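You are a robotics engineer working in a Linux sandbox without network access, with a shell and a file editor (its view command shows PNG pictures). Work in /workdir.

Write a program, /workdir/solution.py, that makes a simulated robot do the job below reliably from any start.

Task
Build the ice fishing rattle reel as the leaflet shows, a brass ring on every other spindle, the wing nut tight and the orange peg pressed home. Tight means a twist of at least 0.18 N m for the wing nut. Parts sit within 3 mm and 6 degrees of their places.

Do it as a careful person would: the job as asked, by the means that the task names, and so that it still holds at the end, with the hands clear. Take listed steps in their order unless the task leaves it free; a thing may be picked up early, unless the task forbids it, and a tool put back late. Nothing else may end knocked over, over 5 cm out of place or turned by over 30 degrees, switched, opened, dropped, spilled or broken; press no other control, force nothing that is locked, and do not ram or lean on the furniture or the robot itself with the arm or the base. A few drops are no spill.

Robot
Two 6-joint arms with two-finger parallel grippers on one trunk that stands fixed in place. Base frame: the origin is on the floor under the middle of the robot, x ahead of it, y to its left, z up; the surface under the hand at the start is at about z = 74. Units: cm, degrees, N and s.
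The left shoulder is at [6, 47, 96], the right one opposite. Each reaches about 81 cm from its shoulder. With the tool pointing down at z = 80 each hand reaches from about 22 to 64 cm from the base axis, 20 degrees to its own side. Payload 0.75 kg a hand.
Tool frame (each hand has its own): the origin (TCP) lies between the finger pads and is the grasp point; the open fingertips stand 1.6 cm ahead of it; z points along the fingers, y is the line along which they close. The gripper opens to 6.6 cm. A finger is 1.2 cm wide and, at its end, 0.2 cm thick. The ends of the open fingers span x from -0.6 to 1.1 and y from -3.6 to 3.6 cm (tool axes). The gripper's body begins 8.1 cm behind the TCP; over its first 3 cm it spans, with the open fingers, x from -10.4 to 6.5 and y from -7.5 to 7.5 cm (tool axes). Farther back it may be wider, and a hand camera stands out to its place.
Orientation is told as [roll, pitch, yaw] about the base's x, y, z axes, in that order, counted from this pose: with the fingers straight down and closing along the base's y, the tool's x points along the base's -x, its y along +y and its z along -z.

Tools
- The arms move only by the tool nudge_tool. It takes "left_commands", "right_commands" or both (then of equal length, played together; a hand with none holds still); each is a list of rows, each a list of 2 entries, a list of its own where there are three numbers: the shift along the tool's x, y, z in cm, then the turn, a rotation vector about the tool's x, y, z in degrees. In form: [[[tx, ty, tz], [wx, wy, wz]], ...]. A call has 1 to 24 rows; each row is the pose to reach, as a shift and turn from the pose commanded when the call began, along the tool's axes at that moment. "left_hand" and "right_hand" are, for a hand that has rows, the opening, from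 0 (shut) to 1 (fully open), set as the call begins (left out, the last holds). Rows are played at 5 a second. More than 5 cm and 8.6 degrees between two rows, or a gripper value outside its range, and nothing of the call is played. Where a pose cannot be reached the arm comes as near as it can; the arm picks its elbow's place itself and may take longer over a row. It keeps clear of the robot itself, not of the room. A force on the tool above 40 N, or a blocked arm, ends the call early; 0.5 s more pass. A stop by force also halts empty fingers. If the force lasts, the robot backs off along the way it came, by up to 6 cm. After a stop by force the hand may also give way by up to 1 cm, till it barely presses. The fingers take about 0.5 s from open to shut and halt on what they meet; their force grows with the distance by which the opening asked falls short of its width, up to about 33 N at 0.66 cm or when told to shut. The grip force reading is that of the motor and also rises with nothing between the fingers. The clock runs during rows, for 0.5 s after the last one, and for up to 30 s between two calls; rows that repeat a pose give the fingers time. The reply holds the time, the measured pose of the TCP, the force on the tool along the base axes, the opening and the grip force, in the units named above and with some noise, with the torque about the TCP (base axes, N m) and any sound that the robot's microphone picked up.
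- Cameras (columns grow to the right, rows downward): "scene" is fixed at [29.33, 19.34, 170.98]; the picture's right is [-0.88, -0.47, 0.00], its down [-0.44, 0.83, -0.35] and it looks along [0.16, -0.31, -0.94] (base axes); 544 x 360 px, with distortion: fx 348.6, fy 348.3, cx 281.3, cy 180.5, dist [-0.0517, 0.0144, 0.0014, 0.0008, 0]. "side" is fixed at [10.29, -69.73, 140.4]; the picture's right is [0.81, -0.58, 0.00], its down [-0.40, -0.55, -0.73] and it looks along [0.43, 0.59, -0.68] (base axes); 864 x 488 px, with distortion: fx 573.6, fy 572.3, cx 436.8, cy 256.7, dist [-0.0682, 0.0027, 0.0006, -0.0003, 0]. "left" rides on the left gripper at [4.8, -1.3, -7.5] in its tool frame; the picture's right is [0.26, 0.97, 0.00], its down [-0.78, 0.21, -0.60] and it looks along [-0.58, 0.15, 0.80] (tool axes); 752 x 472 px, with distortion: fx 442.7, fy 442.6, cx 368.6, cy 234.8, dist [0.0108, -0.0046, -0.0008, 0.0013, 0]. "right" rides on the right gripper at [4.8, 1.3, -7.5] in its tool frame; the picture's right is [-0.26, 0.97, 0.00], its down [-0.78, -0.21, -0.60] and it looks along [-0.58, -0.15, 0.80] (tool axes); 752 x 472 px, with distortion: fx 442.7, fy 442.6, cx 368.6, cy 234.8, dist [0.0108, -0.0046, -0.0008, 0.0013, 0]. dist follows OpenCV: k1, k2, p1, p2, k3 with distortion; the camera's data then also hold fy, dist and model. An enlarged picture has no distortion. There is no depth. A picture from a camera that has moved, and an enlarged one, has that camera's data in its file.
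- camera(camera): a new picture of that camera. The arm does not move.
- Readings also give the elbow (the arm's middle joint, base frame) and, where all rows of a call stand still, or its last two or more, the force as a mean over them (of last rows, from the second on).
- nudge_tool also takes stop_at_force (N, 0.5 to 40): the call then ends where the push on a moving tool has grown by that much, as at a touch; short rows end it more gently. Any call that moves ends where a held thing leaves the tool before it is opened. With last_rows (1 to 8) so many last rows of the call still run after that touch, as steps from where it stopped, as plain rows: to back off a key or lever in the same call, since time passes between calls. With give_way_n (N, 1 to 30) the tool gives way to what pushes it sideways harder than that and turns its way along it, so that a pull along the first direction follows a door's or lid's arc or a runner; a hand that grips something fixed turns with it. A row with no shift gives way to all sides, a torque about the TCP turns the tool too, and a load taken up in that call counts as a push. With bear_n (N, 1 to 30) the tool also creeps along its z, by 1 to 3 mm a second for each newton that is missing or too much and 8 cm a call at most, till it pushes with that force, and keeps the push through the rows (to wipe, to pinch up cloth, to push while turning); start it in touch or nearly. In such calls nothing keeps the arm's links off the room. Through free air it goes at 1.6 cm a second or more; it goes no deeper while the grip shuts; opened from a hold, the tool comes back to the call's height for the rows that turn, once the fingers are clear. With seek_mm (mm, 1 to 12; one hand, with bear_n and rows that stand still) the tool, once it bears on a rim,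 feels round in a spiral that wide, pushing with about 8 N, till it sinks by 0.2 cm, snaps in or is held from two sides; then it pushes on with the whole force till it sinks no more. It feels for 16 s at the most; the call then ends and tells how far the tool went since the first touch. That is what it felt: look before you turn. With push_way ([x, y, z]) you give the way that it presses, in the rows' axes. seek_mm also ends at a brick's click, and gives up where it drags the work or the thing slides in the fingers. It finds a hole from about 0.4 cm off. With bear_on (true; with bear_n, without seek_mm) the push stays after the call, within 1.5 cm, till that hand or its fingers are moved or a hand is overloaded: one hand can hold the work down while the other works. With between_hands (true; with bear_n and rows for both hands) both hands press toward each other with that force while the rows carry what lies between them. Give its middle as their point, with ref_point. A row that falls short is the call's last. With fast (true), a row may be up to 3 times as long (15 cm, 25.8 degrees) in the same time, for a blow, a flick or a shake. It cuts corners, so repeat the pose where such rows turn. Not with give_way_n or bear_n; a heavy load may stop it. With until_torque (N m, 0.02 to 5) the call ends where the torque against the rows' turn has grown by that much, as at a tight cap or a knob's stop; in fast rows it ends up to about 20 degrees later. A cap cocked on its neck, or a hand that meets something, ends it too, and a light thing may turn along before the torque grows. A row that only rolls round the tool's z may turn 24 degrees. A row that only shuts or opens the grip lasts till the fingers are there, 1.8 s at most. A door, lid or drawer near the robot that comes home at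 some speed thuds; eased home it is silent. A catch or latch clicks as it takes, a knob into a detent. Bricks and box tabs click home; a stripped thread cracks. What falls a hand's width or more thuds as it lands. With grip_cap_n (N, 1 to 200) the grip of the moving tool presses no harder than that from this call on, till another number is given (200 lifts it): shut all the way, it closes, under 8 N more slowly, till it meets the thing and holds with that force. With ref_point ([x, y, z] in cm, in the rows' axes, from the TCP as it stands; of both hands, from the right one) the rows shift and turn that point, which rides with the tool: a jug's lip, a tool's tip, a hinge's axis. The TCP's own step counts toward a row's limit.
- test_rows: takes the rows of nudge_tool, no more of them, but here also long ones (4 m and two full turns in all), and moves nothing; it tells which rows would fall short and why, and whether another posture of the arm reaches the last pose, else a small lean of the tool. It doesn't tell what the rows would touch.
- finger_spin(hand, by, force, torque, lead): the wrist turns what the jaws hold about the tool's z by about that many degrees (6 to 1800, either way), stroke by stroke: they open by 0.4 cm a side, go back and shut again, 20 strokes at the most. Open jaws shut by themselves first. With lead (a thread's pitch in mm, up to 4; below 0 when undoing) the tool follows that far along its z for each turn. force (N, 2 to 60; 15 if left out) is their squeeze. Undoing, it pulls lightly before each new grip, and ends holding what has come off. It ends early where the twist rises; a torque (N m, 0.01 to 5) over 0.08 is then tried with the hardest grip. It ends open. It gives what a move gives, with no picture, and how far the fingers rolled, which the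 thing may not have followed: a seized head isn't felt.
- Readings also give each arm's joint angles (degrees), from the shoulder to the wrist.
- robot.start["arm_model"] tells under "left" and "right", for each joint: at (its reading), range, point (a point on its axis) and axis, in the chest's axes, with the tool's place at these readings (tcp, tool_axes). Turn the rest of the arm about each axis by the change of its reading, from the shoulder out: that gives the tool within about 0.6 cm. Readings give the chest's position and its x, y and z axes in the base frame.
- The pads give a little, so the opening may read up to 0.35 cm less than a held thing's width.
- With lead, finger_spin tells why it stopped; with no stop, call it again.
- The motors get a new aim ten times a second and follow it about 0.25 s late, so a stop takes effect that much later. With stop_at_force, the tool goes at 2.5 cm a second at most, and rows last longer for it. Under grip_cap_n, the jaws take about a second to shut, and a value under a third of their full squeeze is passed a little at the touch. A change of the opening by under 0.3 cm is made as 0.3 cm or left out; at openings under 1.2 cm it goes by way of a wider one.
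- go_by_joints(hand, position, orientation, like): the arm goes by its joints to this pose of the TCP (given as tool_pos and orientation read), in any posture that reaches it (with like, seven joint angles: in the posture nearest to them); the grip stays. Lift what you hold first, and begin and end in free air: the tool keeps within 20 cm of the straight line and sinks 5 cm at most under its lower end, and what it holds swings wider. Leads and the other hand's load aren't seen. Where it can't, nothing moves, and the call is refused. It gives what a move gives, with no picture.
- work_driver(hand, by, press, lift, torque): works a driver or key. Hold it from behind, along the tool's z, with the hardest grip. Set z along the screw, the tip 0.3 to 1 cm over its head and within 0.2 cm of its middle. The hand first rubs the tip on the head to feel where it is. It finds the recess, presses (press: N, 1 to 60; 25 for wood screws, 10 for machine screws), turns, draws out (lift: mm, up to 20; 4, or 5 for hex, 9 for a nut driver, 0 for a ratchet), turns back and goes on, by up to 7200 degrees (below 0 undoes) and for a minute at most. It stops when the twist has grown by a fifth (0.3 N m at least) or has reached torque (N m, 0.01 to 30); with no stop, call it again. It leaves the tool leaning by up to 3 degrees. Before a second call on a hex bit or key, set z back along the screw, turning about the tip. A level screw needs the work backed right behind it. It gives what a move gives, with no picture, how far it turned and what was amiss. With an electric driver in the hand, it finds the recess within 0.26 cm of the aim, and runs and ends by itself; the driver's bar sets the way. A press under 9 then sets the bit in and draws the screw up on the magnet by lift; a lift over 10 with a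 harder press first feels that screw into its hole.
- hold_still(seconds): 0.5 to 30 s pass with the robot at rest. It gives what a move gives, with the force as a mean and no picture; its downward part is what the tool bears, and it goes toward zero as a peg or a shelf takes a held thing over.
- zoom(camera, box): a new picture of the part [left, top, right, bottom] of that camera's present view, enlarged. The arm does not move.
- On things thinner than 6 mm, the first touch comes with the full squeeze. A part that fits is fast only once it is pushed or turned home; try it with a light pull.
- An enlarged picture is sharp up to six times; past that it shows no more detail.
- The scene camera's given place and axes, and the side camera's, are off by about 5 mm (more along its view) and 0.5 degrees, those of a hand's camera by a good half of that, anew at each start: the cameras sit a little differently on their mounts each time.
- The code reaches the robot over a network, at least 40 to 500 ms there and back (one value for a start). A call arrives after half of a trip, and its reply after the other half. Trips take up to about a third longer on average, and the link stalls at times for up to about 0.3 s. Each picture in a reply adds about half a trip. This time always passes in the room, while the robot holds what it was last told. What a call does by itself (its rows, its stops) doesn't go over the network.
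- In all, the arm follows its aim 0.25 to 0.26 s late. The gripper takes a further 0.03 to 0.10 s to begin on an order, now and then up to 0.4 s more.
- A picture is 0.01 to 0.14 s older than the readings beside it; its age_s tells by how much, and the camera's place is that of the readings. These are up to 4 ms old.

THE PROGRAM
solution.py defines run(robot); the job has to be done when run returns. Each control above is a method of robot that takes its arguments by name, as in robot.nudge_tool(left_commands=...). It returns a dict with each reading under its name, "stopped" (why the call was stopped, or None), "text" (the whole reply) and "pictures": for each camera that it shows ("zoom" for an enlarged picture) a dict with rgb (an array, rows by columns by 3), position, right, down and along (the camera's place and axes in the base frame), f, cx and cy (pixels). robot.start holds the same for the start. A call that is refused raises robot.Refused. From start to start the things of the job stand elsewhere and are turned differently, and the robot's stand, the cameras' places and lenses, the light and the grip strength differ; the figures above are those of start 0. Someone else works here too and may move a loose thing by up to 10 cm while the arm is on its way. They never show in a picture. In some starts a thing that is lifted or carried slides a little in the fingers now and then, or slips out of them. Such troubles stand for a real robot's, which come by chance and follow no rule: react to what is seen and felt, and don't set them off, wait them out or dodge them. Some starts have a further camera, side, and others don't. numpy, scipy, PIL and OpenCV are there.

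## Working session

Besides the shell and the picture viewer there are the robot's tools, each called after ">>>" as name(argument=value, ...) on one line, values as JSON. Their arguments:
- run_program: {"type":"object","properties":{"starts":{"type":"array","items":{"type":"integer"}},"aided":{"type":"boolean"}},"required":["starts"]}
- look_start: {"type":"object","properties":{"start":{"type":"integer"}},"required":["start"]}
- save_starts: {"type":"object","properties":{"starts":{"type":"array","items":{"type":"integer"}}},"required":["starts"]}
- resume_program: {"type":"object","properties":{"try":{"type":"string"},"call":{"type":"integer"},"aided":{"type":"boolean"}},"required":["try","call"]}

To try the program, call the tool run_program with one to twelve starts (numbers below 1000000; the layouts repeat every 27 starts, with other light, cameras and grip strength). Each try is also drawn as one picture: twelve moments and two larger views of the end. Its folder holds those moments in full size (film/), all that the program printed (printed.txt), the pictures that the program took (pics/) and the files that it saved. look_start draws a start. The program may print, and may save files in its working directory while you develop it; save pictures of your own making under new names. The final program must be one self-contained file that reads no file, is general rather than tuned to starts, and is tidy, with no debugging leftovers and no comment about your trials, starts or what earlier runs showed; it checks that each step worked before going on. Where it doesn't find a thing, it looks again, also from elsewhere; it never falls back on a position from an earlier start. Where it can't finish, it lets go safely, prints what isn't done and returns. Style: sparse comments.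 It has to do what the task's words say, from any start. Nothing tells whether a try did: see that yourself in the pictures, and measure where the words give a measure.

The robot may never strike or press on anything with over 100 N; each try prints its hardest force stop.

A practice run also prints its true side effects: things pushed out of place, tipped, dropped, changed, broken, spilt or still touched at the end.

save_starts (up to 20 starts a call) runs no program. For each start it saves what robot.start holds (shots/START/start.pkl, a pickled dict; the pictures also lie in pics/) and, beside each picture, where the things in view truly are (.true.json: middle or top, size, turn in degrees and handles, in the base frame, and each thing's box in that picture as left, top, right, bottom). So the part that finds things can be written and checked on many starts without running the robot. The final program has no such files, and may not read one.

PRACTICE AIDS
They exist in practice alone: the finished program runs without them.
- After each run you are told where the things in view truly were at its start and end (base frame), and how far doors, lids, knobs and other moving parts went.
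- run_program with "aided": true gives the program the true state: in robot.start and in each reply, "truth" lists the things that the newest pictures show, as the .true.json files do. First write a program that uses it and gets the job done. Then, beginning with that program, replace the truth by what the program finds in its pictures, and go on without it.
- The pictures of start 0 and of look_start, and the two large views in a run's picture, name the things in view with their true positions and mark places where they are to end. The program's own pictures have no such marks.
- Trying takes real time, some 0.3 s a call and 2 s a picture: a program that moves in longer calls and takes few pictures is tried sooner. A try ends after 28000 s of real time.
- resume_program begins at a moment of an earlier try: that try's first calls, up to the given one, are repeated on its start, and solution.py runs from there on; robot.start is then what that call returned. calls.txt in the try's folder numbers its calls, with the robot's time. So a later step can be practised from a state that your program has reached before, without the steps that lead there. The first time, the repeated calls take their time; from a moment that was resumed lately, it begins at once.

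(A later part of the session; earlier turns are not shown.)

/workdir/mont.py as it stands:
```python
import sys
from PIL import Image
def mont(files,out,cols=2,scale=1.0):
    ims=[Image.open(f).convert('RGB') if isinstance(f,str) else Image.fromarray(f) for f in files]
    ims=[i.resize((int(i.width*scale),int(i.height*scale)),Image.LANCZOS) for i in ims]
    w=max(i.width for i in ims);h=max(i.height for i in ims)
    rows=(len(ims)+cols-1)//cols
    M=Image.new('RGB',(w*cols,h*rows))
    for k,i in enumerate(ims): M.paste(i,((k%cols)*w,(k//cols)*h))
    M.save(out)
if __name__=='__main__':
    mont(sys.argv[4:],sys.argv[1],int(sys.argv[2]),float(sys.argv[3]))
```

>>> run_program(starts=[0])

```text
start 0: the program ran to its end; ended at 35 s after 40 calls; force stops 0; side effects: none; picture: runs/005_start0/film.png
truly, at the start (base frame, cm): reel arm middle [47.4, -9.6, 80.5], turned -82.0 degrees; nylon spacer middle [42.9, 7.4, 74.6], turned 10.0 degrees; reel disc middle [46.1, 21.3, 75.2], turned -91.0 degrees; reel disc middle [61.9, 16.7, 75.2], turned 3.0 degrees; hub sleeve middle [33.1, 9.2, 75.6], turned -179.0 degrees; cage spindle middle [55.8, -26.4, 78.5], turned -95.0 degrees; cage spindle middle [60.2, -26.8, 78.5], turned -95.0 degrees; cage spindle middle [55.5, -30.4, 78.5], turned -95.0 degrees; cage spindle middle [59.8, -30.8, 78.5], turned -95.0 degrees; cage spindle middle [55.1, -34.4, 78.5], turned -95.0 degrees; cage spindle middle [59.5, -34.8, 78.5], turned -95.0 degrees; rattle ring middle [59.5, -18.3, 74.6], turned 106.0 degrees; rattle ring middle [65.8, -13.3, 74.6], turned -169.0 degrees; rattle ring middle [64.9, -23.7, 74.6], turned 8.0 degrees; drag washer middle [36.2, -14.8, 76.2], turned -91.0 degrees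; steel collar middle [36.2, -19.3, 76.2], turned -91.0 degrees
truly, at the end (base frame, cm): reel arm middle [47.4, -9.6, 80.5], turned -82.0 degrees; nylon spacer middle [42.9, 7.4, 74.6], turned 10.0 degrees; reel disc middle [46.1, 21.3, 75.2], turned -91.0 degrees; reel disc middle [61.9, 16.7, 75.2], turned 3.0 degrees; hub sleeve middle [33.1, 9.2, 75.6], turned -179.0 degrees; cage spindle middle [55.8, -26.4, 78.5], turned -95.0 degrees; cage spindle middle [60.2, -26.8, 78.5], turned -95.0 degrees; cage spindle middle [55.5, -30.4, 78.5], turned -95.0 degrees; cage spindle middle [59.8, -30.8, 78.5], turned -95.0 degrees; cage spindle middle [55.1, -34.4, 78.5], turned -95.0 degrees; cage spindle middle [59.5, -34.8, 78.5], turned -95.0 degrees; rattle ring middle [59.5, -18.3, 74.6], turned 106.0 degrees; rattle ring middle [65.8, -13.3, 74.6], turned -169.0 degrees; rattle ring middle [64.9, -23.7, 74.6], turned 8.0 degrees; drag washer middle [36.2, -14.8, 76.2], turned -91.0 degrees; steel collar middle [36.2, -19.3, 76.2], turned -91.0 degrees
1.8, 0.0, 83.9, -0.2, 75.0, 33.0]
1 -0.1 [43.99, -22.29, 93.56] [-0.6, 0.4, 0.2] [-1.1, -1.7, 0.2] 20.1 [33.2, 21.8, 0.0, 83.9, -0.2, 75.0, 33.0]
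1 -0.1 [43.99, -22.29, 93.55] [-0.6, 0.4, 0.2] [0.5, 0.5, 0.5] 20.9 [33.2, 21.8, 0.0, 83.9, -0.2, 75.0, 33.0]
1 -0.1 [44.0, -22.32, 93.54] [-0.6, 0.4, 0.2] [0.9, 0.7, 0.6] 21.9 [33.1, 21.8, 0.0, 83.9, -0.2, 75.0, 32.9]
1 -0.1 [44.02, -22.36, 93.53] [-0.6, 0.5, 0.2] [0.6, 1.3, 1.7] 22.7 [33.1, 21.8, 0.0, 83.9, -0.2, 75.0, 32.9]
2 0.1 [44.02, -22.36, 93.52] [-0.6, 0.5, 0.2] [0.1, 0.8, 0.3] 23.5 [33.1, 21.8, 0.0, 83.9, -0.2, 75.0, 32.9]
2 0.1 [44.07, -22.33, 93.52] [-0.5, 0.3, 0.2] [0.9, 1.1, 1.2] 24.3 [33.1, 21.8, 0.0, 83.9, -0.2, 74.8, 32.9]
2 0.1 [44.1, -22.31, 93.5] [-0.5, 0.3, 0.2] [-0.1, 1.3, 1.4] 25.1 [33.1, 21.8, 0.0, 84.0, -0.2, 74.7, 32.9]
2 0.1 [44.07, -22.36, 93.32] [-0.5, 0.2, 0.2] [1.9, 0.8, 1.4] 26.2 [33.0, 21.8, 0.0, 84.3, -0.2, 74.4, 32.8]
2 0.1 [44.05, -22.39, 93.26] [-0.5, 0.3, 0.2] [0.6, 0.0, 1.0] 27.0 [33.0, 21.8, 0.0, 84.4, -0.2, 74.3, 32.8]
2 -0.1 [44.04, -22.4, 93.21] [-0.5, 0.3, 0.2] [-0.5, 0.6, 0.1] 27.8 [33.0, 21.8, 0.0, 84.5, -0.2, 74.2, 32.8]
2 -0.1 [44.05, -22.38, 93.2] [-0.5, 0.3, 0.2] [-0.9, -0.5, -0.2] 28.6 [33.0, 21.9, 0.0, 84.5, -0.2, 74.2, 32.8]
2 -0.1 [44.03, -22.4, 93.2] [-0.5, 0.3, 0.2] [-1.1, -0.4, -1.2] 29.5 [33.0, 21.9, 0.0, 84.5, -0.2, 74.3, 32.8]
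2 -0.1 [43.93, -22.49, 93.21] [-0.7, 0.6, 0.2] [-1.8, -0.8, -0.9] 30.3 [33.0, 21.9, 0.0, 84.5, -0.2, 74.6, 32.8]
2 -0.1 [43.88, -22.5, 93.21] [-0.8, 0.8, 0.2] [-2.0, -1.0, 0.0] 31.1 [33.0, 21.9, 0.0, 84.5, -0.2, 74.8, 32.8]
>> go_by_joints 0.95 [] None
t: 32.6
left_tool_pos: [28.07, 6.71, 104.92]
left_orientation: [1.0, 0.5, -0.2]
left_wrist_force: [0.3, 0.5, 0.0]
left_ft_torque: [-0.04, -0.05, -0.02]
left_width: 6.61
left_gripper_force: 0.1
left_joint angles: [61.3, 21.4, 0.0, 62.6, 0.0, 97.1, 61.0]
left_elbow: [13.9, 32.51, 121.8]
right_tool_pos: [44.93, -15.1, 87.73]
right_orientation: [0.1, -19.5, 39.7]
right_wrist_force: [0.3, -1.0, 2.0]
right_ft_torque: [-0.04, 0.08, 0.0]
right_width: 6.61
right_gripper_force: 0.0
right_joint angles: [39.2, 23.5, 0.0, 95.5, 0.4, 41.6, -0.9]
right_elbow: [19.49, -36.0, 121.11]
chest position: [-0.01, 0.02, 96.01]
chest axes: [[1.0, 0.0, 0.0], [0.0, 1.0, 0.0], [0.0, 0.0, 1.0]]
>> camera 1.16 ['right'] None
taken
>> nudge_tool 0.76 [] None
[44.93, -15.11, 87.66] [0.1, -19.5, 39.7] 1.96 34.0
>> nudge_tool 1.04 [] None
[44.92, -15.12, 87.63] [0.0, -19.4, 40.0] 0.0 35.0
>> zoom 0.96 ['zoom'] None
```

```bash
cd /workdir; d=$(ls -d runs/* | tail -1); cat $d/printed.txt; ls $d/pics | tail; head -5 $d/calls.txt
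```

```text
[[-1.     -0.0036 -0.0087]
 [-0.0035  1.     -0.0088]
 [ 0.0087 -0.0087 -0.9999]] [[-1.0, -0.0035, 0.0086], [-0.0035, 1.0, -0.0093], [-0.0086, -0.0093, -0.9999]]
>> test_rows 0.19 [] None
right hand would fall short: row 2 (row 2: the arm is stretched; short by 30.8 cm and 0.0 degrees; no clear posture reaches the last pose from here) ['stopped', 'text', 'right hand would fall short', 'pictures']
>> nudge_tool 0.59 [] None
t: 1.1
left_tool_pos: [28.03, 6.74, 104.86]
left_orientation: [1.0, 0.5, -0.2]
left_wrist_force: [-1.1, 2.5, -1.2]
left_mean force: [-1.21, 2.1, -1.24]
left_ft_torque: [-0.02, -0.01, -0.04]
left_width: 6.61
left_gripper_force: 0.1
left_joint angles: [61.3, 21.3, 0.0, 62.9, 0.0, 97.0, 61.0]
left_elbow: [13.9, 32.6, 121.8]
right_tool_pos: [35.16, -22.54, 102.52]
right_orientation: [-0.6, 0.4, 0.2]
right_wrist_force: [0.3, -0.4, -0.2]
right_mean force: [0.26, -0.16, -0.03]
right_ft_torque: [0.03, 0.01, -0.01]
right_width: 6.61
right_gripper_force: 0.1
right_joint angles: [40.1, 4.8, 0.0, 90.7, -0.2, 85.2, 39.8]
right_elbow: [12.5, -41.62, 125.41]
right joints allow a turn about the tool's z of: [130.0, -210.0]
chest position: [-0.01, 0.02, 96.01]
chest axes: [[1.0, 0.0, 0.0], [0.0, 1.0, 0.0], [0.0, 0.0, 1.0]]
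>> nudge_tool 0.73 [] None
[43.64, -22.64, 93.46] [-0.8, 0.9, 0.0] 2.3
>> hold_still 0.63 [] None
[43.69, -22.58, 93.47] [-0.8, 0.8, 0.0] 3.4
>> hold_still 1.46 [] None
[43.77, -22.55, 93.49] [-0.7, 0.7, 0.0] 6.0
0 0.1 [43.78, -22.54, 93.49] [-0.7, 0.7, 0.0] [-0.9, -0.9, 0.9] 6.8 [33.0, 21.4, 0.0, 84.6, -0.2, 75.0, 33.0]
0 0.1 [43.79, -22.54, 93.5] [-0.7, 0.7, 0.0] [-0.9, -0.8, 0.2] 7.7 [33.0, 21.4, 0.0, 84.6, -0.2, 75.0, 33.0]
0 0.1 [43.8, -22.53, 93.49] [-0.7, 0.6, 0.0] [-0.4, 0.1, -0.3] 8.5 [33.0, 21.4, 0.0, 84.6, -0.2, 74.9, 33.0]
0 0.1 [43.81, -22.51, 93.49] [-0.6, 0.6, 0.0] [1.5, 0.6, 0.8] 9.3 [33.0, 21.5, 0.0, 84.6, -0.2, 74.9, 33.0]
0 0.1 [43.76, -22.48, 93.42] [-0.7, 0.6, 0.1] [2.1, 1.4, 0.9] 10.1 [33.1, 21.5, 0.0, 84.7, -0.2, 74.8, 33.0]
0 -0.1 [43.74, -22.49, 93.4] [-0.7, 0.6, 0.1] [1.1, 0.2, 0.0] 10.9 [33.1, 21.4, 0.0, 84.7, -0.2, 74.8, 33.0]
0 -0.1 [43.74, -22.49, 93.4] [-0.7, 0.6, 0.1] [1.1, 0.8, 0.3] 11.7 [33.1, 21.4, 0.0, 84.7, -0.2, 74.8, 33.0]
0 -0.1 [43.74, -22.49, 93.39] [-0.7, 0.6, 0.1] [0.3, -0.1, -0.3] 12.5 [33.1, 21.4, 0.0, 84.7, -0.2, 74.8, 33.0]
0 -0.1 [43.74, -22.49, 93.4] [-0.7, 0.6, 0.1] [-2.2, -1.3, -0.4] 13.3 [33.1, 21.4, 0.0, 84.7, -0.2, 74.8, 33.0]
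0 -0.1 [43.79, -22.47, 93.46] [-0.6, 0.5, 0.1] [-2.4, -1.6, -1.2] 14.2 [33.1, 21.4, 0.0, 84.6, -0.2, 74.8, 33.0]
1 0.1 [43.87, -22.43, 93.51] [-0.6, 0.5, 0.1] [-3.8, -2.4, -1.7] 15.0 [33.1, 21.5, 0.0, 84.4, -0.2, 74.8, 33.0]
1 0.1 [43.88, -22.42, 93.52] [-0.6, 0.5, 0.1] [-3.2, -1.0, -2.1] 15.8 [33.1, 21.5, 0.0, 84.4, -0.2, 74.8, 33.0]
1 0.1 [43.94, -22.36, 93.52] [-0.6, 0.5, 0.1] [-2.7, -1.7, -0.6] 16.6 [33.1, 21.7, 0.0, 84.1, -0.2, 74.9, 33.0]
1 0.1 [43.94, -22.33, 93.52] [-0.6, 0.5, 0.2] [-1.7, -2.0, 0.7] 17.5 [33.1, 21.8, 0.0, 84.0, -0.2, 75.0, 33.0]
1 0.1 [43.97, -22.31, 93.54] [-0.6, 0.5, 0.2] [-2.7, -2.0, -0.7] 18.3 [33.2, 21.8, 0.0, 84.0, -0.2, 75.0, 33.0]
1 -0.1 [43.98, -22.3, 93.55] [-0.6, 0.4, 0.2] [-2.4, -3.4, -0.5] 19.1 [33.2, 21.8, 0.0, 83.9, -0.2, 75.0, 33.0]
1 -0.1 [43.99, -22.29, 93.56] [-0.6, 0.4, 0.2] [-1.1, -1.7, 0.2] 20.1 [33.2, 21.8, 0.0, 83.9, -0.2, 75.0, 33.0]
1 -0.1 [43.99, -22.29, 93.55] [-0.6, 0.4, 0.2] [0.5, 0.5, 0.5] 20.9 [33.2, 21.8, 0.0, 83.9, -0.2, 75.0, 33.0]
1 -0.1 [44.0, -22.32, 93.54] [-0.6, 0.4, 0.2] [0.9, 0.7, 0.6] 21.9 [33.1, 21.8, 0.0, 83.9, -0.2, 75.0, 32.9]
1 -0.1 [44.02, -22.36, 93.53] [-0.6, 0.5, 0.2] [0.6, 1.3, 1.7] 22.7 [33.1, 21.8, 0.0, 83.9, -0.2, 75.0, 32.9]
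2 0.1 [44.02, -22.36, 93.52] [-0.6, 0.5, 0.2] [0.1, 0.8, 0.3] 23.5 [33.1, 21.8, 0.0, 83.9, -0.2, 75.0, 32.9]
2 0.1 [44.07, -22.33, 93.52] [-0.5, 0.3, 0.2] [0.9, 1.1, 1.2] 24.3 [33.1, 21.8, 0.0, 83.9, -0.2, 74.8, 32.9]
2 0.1 [44.1, -22.31, 93.5] [-0.5, 0.3, 0.2] [-0.1, 1.3, 1.4] 25.1 [33.1, 21.8, 0.0, 84.0, -0.2, 74.7, 32.9]
2 0.1 [44.07, -22.36, 93.32] [-0.5, 0.2, 0.2] [1.9, 0.8, 1.4] 26.2 [33.0, 21.8, 0.0, 84.3, -0.2, 74.4, 32.8]
2 0.1 [44.05, -22.39, 93.26] [-0.5, 0.3, 0.2] [0.6, 0.0, 1.0] 27.0 [33.0, 21.8, 0.0, 84.4, -0.2, 74.3, 32.8]
2 -0.1 [44.04, -22.4, 93.21] [-0.5, 0.3, 0.2] [-0.5, 0.6, 0.1] 27.8 [33.0, 21.8, 0.0, 84.5, -0.2, 74.2, 32.8]
2 -0.1 [44.05, -22.38, 93.2] [-0.5, 0.3, 0.2] [-0.9, -0.5, -0.2] 28.6 [33.0, 21.9, 0.0, 84.5, -0.2, 74.2, 32.8]
2 -0.1 [44.03, -22.4, 93.2] [-0.5, 0.3, 0.2] [-1.1, -0.4, -1.2] 29.5 [33.0, 21.9, 0.0, 84.5, -0.2, 74.3, 32.8]
2 -0.1 [43.93, -22.49, 93.21] [-0.7, 0.6, 0.2] [-1.8, -0.8, -0.9] 30.3 [33.0, 21.9, 0.0, 84.5, -0.2, 74.6, 32.8]
2 -0.1 [43.88, -22.5, 93.21] [-0.8, 0.8, 0.2] [-2.0, -1.0, 0.0] 31.1 [33.0, 21.9, 0.0, 84.5, -0.2, 74.8, 32.8]
>> go_by_joints 0.95 [] None
t: 32.6
left_tool_pos: [28.07, 6.71, 104.92]
left_orientation: [1.0, 0.5, -0.2]
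left_wrist_force: [0.3, 0.5, 0.0]
left_ft_torque: [-0.04, -0.05, -0.02]
left_width: 6.61
left_gripper_force: 0.1
left_joint angles: [61.3, 21.4, 0.0, 62.6, 0.0, 97.1, 61.0]
left_elbow: [13.9, 32.51, 121.8]
right_tool_pos: [44.93, -15.1, 87.73]
right_orientation: [0.1, -19.5, 39.7]
right_wrist_force: [0.3, -1.0, 2.0]
right_ft_torque: [-0.04, 0.08, 0.0]
right_width: 6.61
right_gripper_force: 0.0
right_joint angles: [39.2, 23.5, 0.0, 95.5, 0.4, 41.6, -0.9]
right_elbow: [19.49, -36.0, 121.11]
chest position: [-0.01, 0.02, 96.01]
chest axes: [[1.0, 0.0, 0.0], [0.0, 1.0, 0.0], [0.0, 0.0, 1.0]]
>> camera 1.16 ['right'] None
taken
>> nudge_tool 0.76 [] None
[44.93, -15.11, 87.66] [0.1, -19.5, 39.7] 1.96 34.0
>> nudge_tool 1.04 [] None
[44.92, -15.12, 87.63] [0.0, -19.4, 40.0] 0.0 35.0
>> zoom 0.96 ['zoom'] None
000_right.json
000_right.png
000_scene.json
000_scene.png
000_side.json
000_side.png
042_right.json
042_right.png
046_zoom.json
046_zoom.png
1 0.1 s test_rows
2 1.1 s nudge_tool
3 2.3 s nudge_tool
4 3.4 s hold_still
5 6.0 s hold_still
```

```bash
cd /workdir; python3 mont.py v/a.png 2 1 runs/005_start0/pics/042_right.png runs/005_start0/pics/046_zoom.png runs/005_start0/film/11*.png; cat runs/005_start0/pics/046_zoom.json; ls runs/005_start0/film; python3 -c "
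from PIL import Image;print(Image.open('runs/005_start0/film.png').size)"
```

```text
{"position": [38.66, -18.6, 93.03], "right": [-0.4372, 0.8953, 0.0847], "down": [0.5404, 0.1863, 0.8206], "along": [0.719, 0.4045, -0.5652], "f": 1099.4, "cx": 422.5, "cy": 334.2, "age_s": 0.099}00_0s.png
01_6s.png
02_6s.png
03_12s.png
04_17s.png
05_17s.png
06_23s.png
07_23s.png
08_28s.png
09_34s.png
10_34s.png
11_35s.png
(1280, 1000)
```

View /workdir/v/a.png

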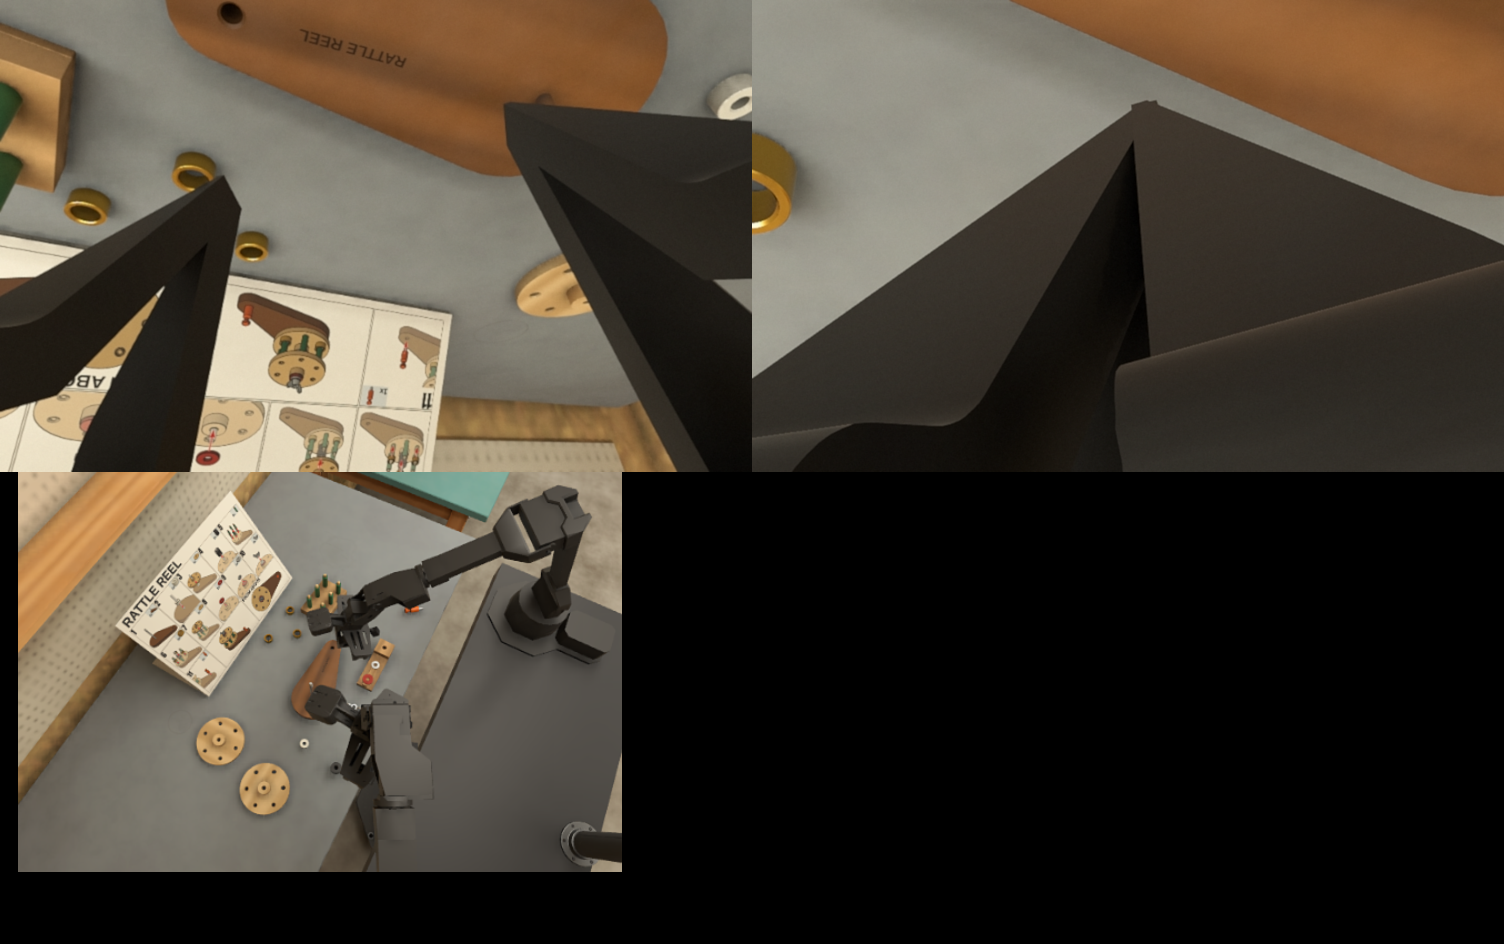

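```bash
mkdir -p /workdir/src; cd /workdir; cat > src/kin0.py <<'E'
import numpy as np, time, pickle
from scipy.spatial.transform import Rotation as Rot
R0=np.diag([-1.,1,-1])
UP=np.array([0,0,1.])
def rot(o): return Rot.from_euler('xyz',o,degrees=True).as_matrix()@R0
def euler(R): return Rot.from_matrix(R@R0).as_euler('xyz',degrees=True)
def expm(v): return Rot.from_rotvec(v).as_matrix()
def logm(R): return Rot.from_matrix(R).as_rotvec()
def tool(az,tilt): return rot([0,-tilt,az])
J6=[0,1,3,4,5,6]
class Kin:
    def __init__(s,m,chest):
        s.at=np.radians(m['at'])[J6]; s.pt=np.array(m['point'])[J6]+chest
        ax=np.array(m['axis'])[J6]; s.ax=ax/np.linalg.norm(ax,axis=1)[:,None]
        s.p=np.array(m['tcp'])+chest; s.R=Rot.from_matrix(np.array(m['tool_axes']).T).as_matrix()
        s.lim=np.radians(m['range'])[J6]
    def fk(s,q,jac=False):
        R=np.eye(3);t=np.zeros(3);A=[];P=[]
        for i in range(6):
            A.append(R@s.ax[i]);P.append(R@s.pt[i]+t)
            Q=expm(s.ax[i]*(q[i]-s.at[i])); t=t+R@(s.pt[i]-Q@s.pt[i]); R=R@Q
        p=R@s.p+t
        if not jac: return p,R@s.R
        A=np.array(A);P=np.array(P)
        return p,R@s.R,np.vstack([np.cross(A,p-P).T,A.T])
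    def ik(s,p,R,q):
        q=q.copy()
        for _ in range(30):
            p1,R1,J=s.fk(q,True)
            e=np.r_[p-p1,20*logm(R@R1.T)]; J=J*np.array([1,1,1,20,20,20])[:,None]
            if np.abs(e).max()<1e-4: break
            d=np.linalg.solve(J.T@J+.01*np.eye(6),J.T@e); q+=d*min(1,.4/np.abs(d).max())
        return q
class Arm:
    def __init__(s,robot,hand):
        s.robot=robot;s.hand=hand;st=robot.start
        s.kin=Kin(st['arm_model'][hand],np.array([0,0,96.])) if 'arm_model' in st else None
        s.read(st); s.cp,s.cR=s.p.copy(),s.R.copy(); s.log=[]
    def read(s,r):
        h=s.hand;s.r=r
        s.p=np.array(r[h+'_tool_pos']);s.R=rot(r[h+'_orientation']);s.q=np.radians(r[h+'_joint angles'])[J6];s.w=r[h+'_width'];s.F=np.array(r[h+'_wrist_force'])
    def play(s,poses,opening=None,tag='',**k):
        rows=[[(s.cR.T@(p-s.cp)).tolist(),np.degrees(logm(s.cR.T@R)).tolist()] for p,R in poses]
        k[s.hand+'_commands']=rows
        if opening is not None: k[s.hand+'_hand']=opening
        r=s.robot.nudge_tool(**k); s.read(r); s.cp,s.cR=poses[-1][0].copy(),poses[-1][1].copy()
        if r['stopped']: print('stopped',r['stopped'])
        s.rec(tag); return r
    def rec(s,tag): s.log.append(dict(tag=tag,t=s.r['t'],cp=s.cp,cR=s.cR,p=s.p,R=s.R,q=s.q,F=s.F,T=s.r[s.hand+'_ft_torque'],w=s.w))
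    def line(s,p,R,step=3.,turn=7.):
        p=np.array(p,float);v=logm(s.cR.T@R)
        n=int(max(1,np.ceil(np.linalg.norm(p-s.cp)/step),np.ceil(np.degrees(np.linalg.norm(v))/turn)))
        return [(s.cp+(p-s.cp)*i/n,s.cR@expm(v*i/n)) for i in range(1,n+1)]
    def move(s,p,R=None,step=3.,tag='',**k):
        L=s.line(p,s.cR if R is None else R,step)
        for i in range(0,len(L),24): r=s.play(L[i:i+24],tag=tag,**k)
        return r
    def hold(s,t,tag=''):
        s.read(s.robot.hold_still(seconds=t)); s.rec(tag)
E
cat > exp.py <<'E'
def run(robot):
    a=Arm(robot,'right'); rng=np.random.default_rng(0)
    P=np.array([42,-15,95.]);R=tool(41,20)
    a.move(P,R,tag='go')
    for k in range(12): a.hold(1.0,'hold')
    for n in range(3):
        a.move(P+rng.normal(size=3)*2,tag='go')
        for k in range(7): a.hold(.5,'hold')
    for amp,per in [(0.6,1),(1.0,1),(0.6,2),(1.0,2)]:
      for n in range(3):
        p=P+rng.normal(size=3)*2
        a.move(p,tag='go')
        q=a.kin.ik(p,R,a.q)
        L=[]
        N=12
        for i in range(N):
            s=(-1)**(i//per)*amp*(1-i/N)
            L.append(a.kin.fk(q+np.radians(s)*np.array([1,1,-1,1,1,1])))
        a.play(L+[(p,R)],tag=f'dither{amp}_{per}')
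        a.hold(.5,'hold')
    a.move(P+[0,0,2],tag='go'); a.move(P,tag='go')
    for i in range(1,10): a.move(P-UP*.2*i,tag='down')
    pickle.dump(a.log,open('log.pkl','wb'))
E
cat src/kin0.py exp.py > solution.py
cat > showlog.py <<'E'
import sys,pickle,glob
sys.path.insert(0,'src')
from kin0 import *
d=sorted(glob.glob('runs/*'))[-1] if len(sys.argv)<2 else sys.argv[1]
st=pickle.load(open('shots/0/start.pkl','rb'))
K=Kin(st['arm_model']['right'],np.array([0,0,96.]))
np.set_printoptions(precision=2,suppress=True,linewidth=200,floatmode='fixed',sign=' ')
for l in pickle.load(open(d+'/log.pkl','rb')):
    qc=K.ik(l['cp'],l['cR'],l['q']);qm=K.ik(l['p'],l['R'],l['q'])
    print(f"{l['tag']:11s}{l['t']:6.1f}",10*(l['p']-l['cp']),np.degrees(qm-qc),np.round(l['F'],1).tolist(),'%.2f'%np.abs(np.degrees(qm-l['q'])).max())
E
```

```text
(no output)
```

>>> run_program(starts=[0])

```text
start 0: the program ran to its end; ended at 120 s after 84 calls; force stops 0; side effects: none; picture: runs/006_start0/film.png
truly, at the start (base frame, cm): reel arm middle [47.4, -9.6, 80.5], turned -82.0 degrees; nylon spacer middle [42.9, 7.4, 74.6], turned 10.0 degrees; reel disc middle [46.1, 21.3, 75.2], turned -91.0 degrees; reel disc middle [61.9, 16.7, 75.2], turned 3.0 degrees; hub sleeve middle [33.1, 9.2, 75.6], turned -179.0 degrees; cage spindle middle [55.8, -26.4, 78.5], turned -95.0 degrees; cage spindle middle [60.2, -26.8, 78.5], turned -95.0 degrees; cage spindle middle [55.5, -30.4, 78.5], turned -95.0 degrees; cage spindle middle [59.8, -30.8, 78.5], turned -95.0 degrees; cage spindle middle [55.1, -34.4, 78.5], turned -95.0 degrees; cage spindle middle [59.5, -34.8, 78.5], turned -95.0 degrees; rattle ring middle [59.5, -18.3, 74.6], turned 106.0 degrees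; rattle ring middle [65.8, -13.3, 74.6], turned -169.0 degrees; rattle ring middle [64.9, -23.7, 74.6], turned 8.0 degrees; drag washer middle [36.2, -14.8, 76.2], turned -91.0 degrees; steel collar middle [36.2, -19.3, 76.2], turned -91.0 degrees
truly, at the end (base frame, cm): reel arm middle [47.4, -9.6, 80.5], turned -82.0 degrees; nylon spacer middle [42.9, 7.4, 74.6], turned 10.0 degrees; reel disc middle [46.1, 21.3, 75.2], turned -91.0 degrees; reel disc middle [61.9, 16.7, 75.2], turned 3.0 degrees; hub sleeve middle [33.1, 9.2, 75.6], turned -179.0 degrees; cage spindle middle [55.8, -26.4, 78.5], turned -95.0 degrees; cage spindle middle [60.2, -26.8, 78.5], turned -95.0 degrees; cage spindle middle [55.5, -30.4, 78.5], turned -95.0 degrees; cage spindle middle [59.8, -30.8, 78.5], turned -95.0 degrees; cage spindle middle [55.1, -34.4, 78.5], turned -95.0 degrees; cage spindle middle [59.5, -34.8, 78.5], turned -95.0 degrees; rattle ring middle [59.5, -18.3, 74.6], turned 106.0 degrees; rattle ring middle [65.8, -13.3, 74.6], turned -169.0 degrees; rattle ring middle [64.9, -23.7, 74.6], turned 8.0 degrees; drag washer middle [36.2, -14.8, 76.2], turned -91.0 degrees; steel collar middle [36.2, -19.3, 76.2], turned -91.0 degrees
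```

```bash
cd /workdir; python3 showlog.py
```

```text
go            2.0 [ 1.80  0.00  6.60] [ 0.01 -0.36 -0.71 -0.48  0.68  0.50] [0.9, 0.1, 1.0] 0.06
hold          3.6 [ 1.50  0.40  5.80] [ 0.04 -0.31 -0.63 -0.36  0.54  0.44] [0.4, -0.5, 0.6] 0.04
hold          5.2 [ 1.30  0.30  5.30] [ 0.04 -0.32 -0.51 -0.37  0.43  0.46] [-0.1, 0.1, 1.7] 0.09
hold          6.9 [ 1.20  0.30  4.80] [ 0.05 -0.25 -0.54 -0.37  0.49  0.47] [0.0, 0.0, 2.0] 0.10
hold          8.5 [ 1.10  0.20  4.40] [ 0.05 -0.25 -0.45 -0.37  0.41  0.47] [-0.5, 0.1, 0.7] 0.10
hold         10.1 [ 0.90  0.30  4.10] [ 0.08 -0.25 -0.40 -0.38  0.35  0.50] [0.5, 0.0, 0.9] 0.11
hold         11.7 [ 0.80  0.20  3.80] [ 0.08 -0.20 -0.43 -0.38  0.43  0.50] [0.0, -0.3, 0.4] 0.11
hold         13.3 [ 0.90  0.00  3.80] [-0.00 -0.21 -0.41 -0.22  0.42  0.32] [-0.9, 0.0, 0.3] 0.13
hold         14.9 [ 0.80 -0.10  3.50] [-0.00 -0.22 -0.34 -0.22  0.36  0.32] [-0.7, -0.4, 0.5] 0.13
hold         16.6 [ 0.80 -0.10  3.30] [-0.00 -0.16 -0.41 -0.21  0.47  0.32] [-0.7, 0.1, 0.3] 0.13
hold         18.2 [ 0.70  0.00  2.90] [ 0.02 -0.13 -0.37 -0.22  0.40  0.34] [-0.3, 0.1, 0.5] 0.11
hold         19.8 [ 0.70  0.00  2.70] [ 0.02 -0.12 -0.34 -0.22  0.37  0.34] [-0.4, 0.4, 0.6] 0.11
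hold         21.4 [ 0.60  0.00  2.50] [ 0.03 -0.12 -0.30 -0.23  0.33  0.35] [0.1, -0.7, 0.0] 0.09
go           22.2 [-2.31  0.04 -7.61] [ 0.31  0.60  0.45 -0.37 -0.14  0.52] [-0.8, 0.0, -0.5] 0.05
hold         23.4 [-2.21  0.14 -7.21] [ 0.31  0.60  0.36 -0.37 -0.06  0.52] [-1.2, -1.1, -1.0] 0.07
hold         24.5 [-2.21 -0.06 -6.81] [ 0.29  0.55  0.35 -0.36 -0.00  0.50] [-1.8, 0.0, -1.9] 0.06
hold         25.6 [-2.11  0.04 -6.51] [ 0.29  0.51  0.38 -0.37 -0.09  0.50] [-0.2, 0.6, -1.5] 0.07
hold         26.7 [-1.91  0.24 -6.31] [ 0.29  0.55  0.28 -0.37 -0.03  0.50] [0.0, 0.4, -0.7] 0.07
hold         27.8 [-1.81  0.34 -6.11] [ 0.31  0.56  0.22 -0.42  0.02  0.64] [-0.1, 0.3, -1.0] 0.17
hold         28.9 [-1.71  0.34 -5.91] [ 0.30  0.51  0.28 -0.41 -0.09  0.63] [0.3, 0.2, -1.0] 0.16
hold         30.0 [-1.71  0.34 -5.81] [ 0.25  0.51  0.27 -0.27 -0.07  0.50] [-0.5, 0.0, -1.5] 0.05
go           30.8 [-0.80  2.41 -7.53] [ 0.43  1.14 -0.37 -0.44  0.22  0.68] [3.3, 3.3, 0.3] 0.09
hold         31.9 [-0.90  2.11 -7.43] [ 0.36  1.09 -0.31 -0.29  0.22  0.51] [3.1, 1.8, -0.1] 0.08
hold         33.0 [-0.90  2.01 -7.33] [ 0.35  1.07 -0.30 -0.28  0.23  0.50] [2.6, 1.9, -0.2] 0.06
hold         34.1 [-1.00  1.91 -7.13] [ 0.35  1.03 -0.29 -0.28  0.25  0.50] [2.5, 2.2, 0.2] 0.06
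hold         35.3 [-1.00  1.61 -6.93] [ 0.31  0.99 -0.26 -0.27  0.27  0.46] [2.8, 2.1, -0.1] 0.08
hold         36.4 [-1.00  1.61 -6.83] [ 0.31  0.98 -0.27 -0.27  0.29  0.46] [2.2, 1.7, -1.8] 0.10
hold         37.5 [-1.10  1.51 -6.73] [ 0.31  0.90 -0.15 -0.27  0.15  0.46] [2.1, 2.1, -0.6] 0.04
hold         38.6 [-1.10  1.41 -6.53] [ 0.30  0.87 -0.15 -0.26  0.18  0.45] [2.1, 1.6, 0.3] 0.06
go           39.6 [-1.78 -2.34 -0.03] [-0.06 -0.31  0.40 -0.01  0.31  0.04] [-2.5, -2.7, -0.3] 0.05
hold         40.7 [-1.28 -1.84  0.17] [-0.05 -0.25  0.28 -0.02  0.27  0.05] [-2.2, -1.5, -0.5] 0.09
hold         41.8 [-0.98 -1.64  0.27] [-0.06 -0.19  0.17 -0.01  0.32  0.05] [-3.1, -2.8, -0.3] 0.05
hold         42.9 [-0.88 -1.54  0.37] [-0.06 -0.17  0.12 -0.01  0.35  0.05] [-2.1, -1.8, -0.5] 0.04
hold         44.0 [-0.68 -1.34  0.47] [-0.06 -0.18  0.14 -0.02  0.24  0.05] [-1.9, -1.9, -0.6] 0.11
hold         45.1 [-0.58 -1.24  0.57] [-0.06 -0.16  0.09 -0.02  0.27  0.05] [-1.9, -1.3, -0.6] 0.10
hold         46.2 [-0.48 -1.14  0.67] [-0.05 -0.14  0.03 -0.02  0.30  0.05] [-2.4, -1.8, 0.0] 0.10
hold         47.3 [-0.38 -1.04  0.67] [-0.05 -0.11 -0.01 -0.02  0.32  0.05] [-1.8, -1.6, -0.1] 0.10
go           48.5 [ 2.01  1.07 -6.33] [-0.02  1.26 -0.68 -0.17  0.32  0.29] [2.8, 2.4, 0.4] 0.14
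dither0.6_1  51.7 [ 0.11 -0.43 -5.73] [-0.02  0.85 -0.24 -0.08  0.40  0.04] [1.1, 1.5, -0.8] 0.11
hold         52.9 [ 0.11 -0.43 -5.53] [-0.02  0.79 -0.17 -0.08  0.29  0.04] [1.9, 1.6, -0.6] 0.11
go           53.9 [ 0.30  0.28 -2.48] [ 0.08  0.51 -0.32 -0.25  0.33  0.26] [2.1, 1.7, 0.0] 0.07
dither0.6_1  57.1 [-0.40  0.08 -3.38] [ 0.12  0.48 -0.08 -0.23  0.12  0.20] [0.8, 1.2, -1.2] 0.07
hold         58.2 [-0.50 -0.02 -3.28] [ 0.12  0.45 -0.06 -0.23  0.13  0.20] [1.4, 0.8, 0.2] 0.07
go           59.2 [-1.75 -2.31  0.23] [ 0.00 -0.51  0.68 -0.23 -0.16  0.06] [-2.1, -1.9, 0.1] 0.11
dither0.6_1  62.4 [-1.15 -1.51 -0.07] [-0.09 -0.22  0.28  0.13  0.14 -0.08] [-2.7, -2.1, 0.5] 0.04
hold         63.5 [-0.95 -1.41  0.03] [-0.10 -0.19  0.22  0.14  0.17 -0.09] [-1.3, -1.9, -0.5] 0.04
go           64.6 [-1.53 -2.45 -1.13] [-0.16 -0.34  0.69  0.24 -0.16 -0.11] [-2.0, -2.9, -1.8] 0.05
dither1.0_1  67.8 [-1.23 -0.25 -3.33] [ 0.08  0.32  0.04 -0.00  0.24  0.08] [-1.2, -0.8, -0.2] 0.04
hold         68.9 [-1.13 -0.25 -3.23] [ 0.07  0.33  0.01  0.00  0.26  0.07] [-1.3, -0.6, -0.3] 0.03
go           69.9 [ 1.57  1.90 -9.43] [ 0.11  1.51 -0.60 -0.15  0.09  0.27] [3.1, 1.7, -0.2] 0.07
dither1.0_1  73.2 [-0.33  0.20 -6.73] [ 0.09  0.83 -0.11 -0.14  0.17 -0.04] [1.2, 0.9, -0.1] 0.07
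hold         74.2 [-0.33  0.20 -6.53] [ 0.09  0.82 -0.13 -0.14  0.20 -0.04] [1.0, 1.6, 0.0] 0.09
go           75.1 [ 1.23  1.22  6.77] [-0.06 -0.43 -0.57  0.26  0.41 -0.41] [0.6, 0.1, 0.7] 0.10
dither1.0_1  78.3 [ 0.53  0.82  0.87] [-0.01  0.11 -0.34  0.13  0.24 -0.09] [1.9, 1.0, 1.4] 0.06
hold         79.4 [ 0.53  0.72  0.67] [-0.02  0.11 -0.31  0.14  0.20 -0.11] [0.4, 0.7, 0.2] 0.05
go           80.4 [ 1.33  0.75 -6.50] [-0.09  0.94 -0.11  0.14 -0.33 -0.36] [3.1, 2.9, -0.4] 0.09
dither0.6_2  83.6 [-0.57  0.25 -5.20] [ 0.12  0.70 -0.11 -0.15  0.22  0.22] [1.1, 1.4, 0.1] 0.11
hold         84.7 [-0.57  0.25 -5.00] [ 0.12  0.63 -0.04 -0.16  0.11  0.22] [0.0, 0.9, -1.3] 0.06
go           85.5 [ 1.39 -0.82  3.18] [-0.19 -0.23 -0.28 -0.01  0.31  0.01] [0.8, 1.2, 1.0] 0.05
dither0.6_2  88.8 [-0.81 -0.92 -0.82] [ 0.06  0.04  0.01 -0.22  0.36  0.39] [-0.1, -0.4, -1.3] 0.04
hold         89.9 [-0.41 -0.52 -0.62] [ 0.07  0.03  0.03 -0.24  0.15  0.41] [-0.1, -1.6, 0.0] 0.06
go           90.9 [-2.22 -2.09  1.99] [ 0.11 -0.72  0.68 -0.39 -0.06  0.53] [-2.9, -0.9, 0.0] 0.12
dither0.6_2  94.1 [-1.32 -1.19 -1.21] [-0.02  0.01  0.11  0.05  0.38  0.14] [-2.1, -1.8, -0.4] 0.03
hold         95.2 [-1.22 -1.09 -1.01] [-0.02 -0.03  0.15  0.05  0.28  0.14] [-0.9, -0.3, 0.0] 0.04
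go           96.0 [ 1.38  2.99 -6.08] [ 0.10  1.36 -0.92  0.16  0.45  0.19] [3.1, 2.7, 0.3] 0.11
dither1.0_2  99.3 [ 0.38 -0.71 -3.08] [-0.10  0.40 -0.06  0.02  0.16 -0.29] [1.3, 0.7, -0.5] 0.10
hold        100.4 [ 0.48 -0.61 -2.98] [-0.10  0.42 -0.11  0.02  0.19 -0.29] [0.8, 0.4, 0.4] 0.10
go          101.4 [-2.67 -1.42 -0.58] [ 0.08 -0.53  0.88 -0.07 -0.35  0.19] [-3.2, -1.5, -0.9] 0.07
dither1.0_2 104.6 [-1.07  0.48 -2.88] [ 0.17  0.30  0.02 -0.16  0.17  0.33] [0.9, 0.1, -0.9] 0.11
hold        105.7 [-1.07  0.48 -2.88] [ 0.13  0.30  0.01 -0.02  0.19  0.21] [0.6, 1.0, -0.8] 0.03
go          106.7 [-4.12 -3.63  0.01] [-0.05 -0.69  0.92  0.14  0.37 -0.13] [-1.4, -2.9, -1.1] 0.12
dither1.0_2 109.9 [-0.32 -0.93 -3.79] [-0.08  0.26  0.25  0.07 -0.12 -0.21] [1.8, 0.9, -0.1] 0.10
hold        111.1 [-0.32 -0.93 -3.79] [-0.08  0.26  0.25  0.07 -0.12 -0.21] [2.4, 0.7, 0.5] 0.10
go          112.1 [ 2.50  0.60 -6.20] [-0.22  1.06 -0.43  0.22 -0.03 -0.33] [3.3, 2.3, -0.2] 0.11
go          112.9 [ 1.30 -0.40  2.70] [-0.21 -0.09 -0.39  0.22  0.38 -0.34] [1.2, 1.1, 0.6] 0.10
down        113.7 [ 1.40 -0.10  3.30] [-0.19 -0.18 -0.33  0.21  0.21 -0.31] [1.0, 0.6, 1.0] 0.08
down        114.5 [ 1.40 -0.30  4.20] [-0.21 -0.32 -0.29  0.22  0.20 -0.34] [1.1, 0.5, 0.6] 0.18
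down        115.3 [ 1.40 -0.10  5.40] [-0.19 -0.42 -0.35  0.21  0.28 -0.31] [1.2, 0.0, 1.8] 0.15
down        116.1 [ 1.50 -0.10  5.70] [-0.19 -0.43 -0.40  0.21  0.33 -0.32] [1.0, -0.5, 1.0] 0.16
down        116.9 [ 1.40  0.00  6.70] [-0.13 -0.56 -0.40  0.05  0.36 -0.16] [0.9, 0.3, 1.7] 0.10
down        117.8 [ 1.40  0.20  6.70] [-0.11 -0.54 -0.43  0.04  0.37 -0.13] [0.5, 0.0, 1.4] 0.09
down        118.6 [ 1.70  0.20  6.20] [-0.13 -0.47 -0.43  0.05  0.30 -0.16] [0.4, 0.4, 2.1] 0.08
down        119.4 [ 2.10  0.30  6.40] [-0.16 -0.43 -0.53  0.07  0.36 -0.20] [0.7, 0.2, 0.8] 0.07
down        120.2 [ 1.90  0.40  6.00] [-0.13 -0.42 -0.46  0.05  0.28 -0.16] [0.7, 1.0, 1.9] 0.09
```

```bash
cd /workdir; cat >> src/kin0.py <<'E'
def cam_in_tool(hand):
    s=1 if hand=='right' else -1
    Rc=np.array([[-.26*s,.97,0],[-.78,-.21*s,-.6],[-.58,-.15*s,.8]]).T
    return np.array([4.8,1.3*s,-7.5]),Rot.from_matrix(Rc).as_matrix()
def view_pose(hand,P,tilt,dist,px=(376,130),az=None):
    sh=np.array([6,-47 if hand=='right' else 47,96.]);P=np.array(P,float)
    if az is None: az=np.degrees(np.arctan2(P[1]-sh[1],P[0]-sh[0]))
    R=tool(az,tilt);c,Rc=cam_in_tool(hand)
    d=np.array([(px[0]-368.6)/442.7,(px[1]-234.8)/442.7,1]);d/=np.linalg.norm(d)
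    return P-R@(c+Rc@d*dist),R
def proj(pic,P):
    d=np.array(P)-pic['position']
    return np.array([d@pic['right'],d@pic['down']])/(d@pic['along'])*pic['f']+[pic['cx'],pic['cy']]
E
python3 - <<'E'
import pickle,numpy as np
p=pickle.load(open('shots/0/start.pkl','rb'))['pictures']['side']
for u,v in [(338,272),(454,430),(399,336)]:
    d=p['along']+p['right']*(u-p['cx'])/p['f']+p['down']*(v-p['cy'])/p['f']
    print(p['position']+d*(75-p['position'][2])/d[2])
E
cat > exp.py <<'E'
def run(robot):
    A={h:Arm(robot,h) for h in('left','right')}
    out=[]
    def shot(h,name,P,tilt,dist,z=4,az=None):
        a=A[h];p,R=view_pose(h,P,tilt,dist,az=az)
        a.move(np.r_[a.cp[:2],max(a.cp[2],97)]);a.move(np.r_[p[:2],max(97,p[2])],R);a.move(p,R);a.hold(.5)
        pic=robot.camera(camera=h)['pictures'][h]
        u,v=proj(pic,P);w,hh=376/z,236/z
        zp=robot.zoom(camera=h,box=[int(u-w),int(max(0,v-hh)),int(u+w),int(max(0,v-hh)+2*hh)])['pictures']['zoom']
        out.append(dict(name=name,P=P,pic=pic,zoom=zp,p=a.p,R=a.R,q=a.q,hand=h))
    A['left'].move([30,35,102],tool(-30,0))
    shot('right','peg',[30.5,-40,75],0,20,3)
    shot('right','peg',[30.5,-40,75],20,19,3,az=-30)
    shot('right','collar',[36.2,-19.3,76.3],20,18,3.5)
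    shot('right','washer',[36.2,-14.8,76.3],20,18,3.5)
    shot('right','spindle',[55.1,-34.4,80],35,18,2.5)
    shot('right','ring',[59.5,-18.3,74.6],20,24,4)
    shot('right','axle',[46.6,-3.8,86.5],35,17,4)
    shot('right','axle',[46.6,-3.8,86.5],5,17,4)
    shot('right','nut',[36.5,-3.5,75],25,18,3.5)
    shot('right','hole',[48.7,-18.9,76],10,18,3.5)
    A['right'].move(A['right'].cp+UP*10);A['right'].move([30,-35,102],tool(30,0))
    shot('left','sleeve',[33.1,9.2,75.6],20,18,3)
    shot('left','spacer',[42.9,7.4,74.6],20,22,4)
    shot('left','disc',[46.1,21.3,75.6],15,24,1.8)
    shot('left','hub',[46.1,21.3,75.6],15,18,3)
    shot('left','nut',[36.5,-3.5,75],0,18,3.5)
    pickle.dump(out,open('shots.pkl','wb'))
E
cat src/kin0.py exp.py > solution.py
```

```text
[36.07604118 -6.28101531 75.        ]
[ 34.2850118  -40.04542222  75.        ]
[ 36.89735398 -23.24406189  75.        ]
```

```bash
cd /workdir; sed -i 's/\[30.5,-40,75\]/[34.3,-40,75]/; s/\[36.5,-3.5,75\]/[36.1,-6.3,75]/' exp.py; cat src/kin0.py exp.py > solution.py
```

```text
(no output)
```

>>> run_program(starts=[0])

```text
start 0: the program ran to its end; ended at 98 s after 93 calls; force stops 0; side effects: none; picture: runs/007_start0/film.png
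truly, at the start (base frame, cm): reel arm middle [47.4, -9.6, 80.5], turned -82.0 degrees; nylon spacer middle [42.9, 7.4, 74.6], turned 10.0 degrees; reel disc middle [46.1, 21.3, 75.2], turned -91.0 degrees; reel disc middle [61.9, 16.7, 75.2], turned 3.0 degrees; hub sleeve middle [33.1, 9.2, 75.6], turned -179.0 degrees; cage spindle middle [55.8, -26.4, 78.5], turned -95.0 degrees; cage spindle middle [60.2, -26.8, 78.5], turned -95.0 degrees; cage spindle middle [55.5, -30.4, 78.5], turned -95.0 degrees; cage spindle middle [59.8, -30.8, 78.5], turned -95.0 degrees; cage spindle middle [55.1, -34.4, 78.5], turned -95.0 degrees; cage spindle middle [59.5, -34.8, 78.5], turned -95.0 degrees; rattle ring middle [59.5, -18.3, 74.6], turned 106.0 degrees; rattle ring middle [65.8, -13.3, 74.6], turned -169.0 degrees; rattle ring middle [64.9, -23.7, 74.6], turned 8.0 degrees; drag washer middle [36.2, -14.8, 76.2], turned -91.0 degrees; steel collar middle [36.2, -19.3, 76.2], turned -91.0 degrees
truly, at the end (base frame, cm): reel arm middle [47.4, -9.6, 80.5], turned -82.0 degrees; nylon spacer middle [42.9, 7.4, 74.6], turned 10.0 degrees; reel disc middle [46.1, 21.3, 75.2], turned -91.0 degrees; reel disc middle [61.9, 16.7, 75.2], turned 3.0 degrees; hub sleeve middle [33.1, 9.2, 75.6], turned -179.0 degrees; cage spindle middle [55.8, -26.4, 78.5], turned -95.0 degrees; cage spindle middle [60.2, -26.8, 78.5], turned -95.0 degrees; cage spindle middle [55.5, -30.4, 78.5], turned -95.0 degrees; cage spindle middle [59.8, -30.8, 78.5], turned -95.0 degrees; cage spindle middle [55.1, -34.4, 78.5], turned -95.0 degrees; cage spindle middle [59.5, -34.8, 78.5], turned -95.0 degrees; rattle ring middle [59.5, -18.3, 74.6], turned 106.0 degrees; rattle ring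 middle [65.8, -13.3, 74.6], turned -169.0 degrees; rattle ring middle [64.9, -23.7, 74.6], turned 8.0 degrees; drag washer middle [36.2, -14.8, 76.2], turned -91.0 degrees; steel collar middle [36.2, -19.3, 76.2], turned -91.0 degrees
```

```bash
cd /workdir; python3 - <<'E'
import pickle,glob
from mont import mont
d=sorted(glob.glob('runs/*'))[-1]
o=pickle.load(open(d+'/shots.pkl','rb'))
mont([s['zoom']['rgb'] for s in o],'v/a.png',3,.8)
E
```

```text
(no output)
```

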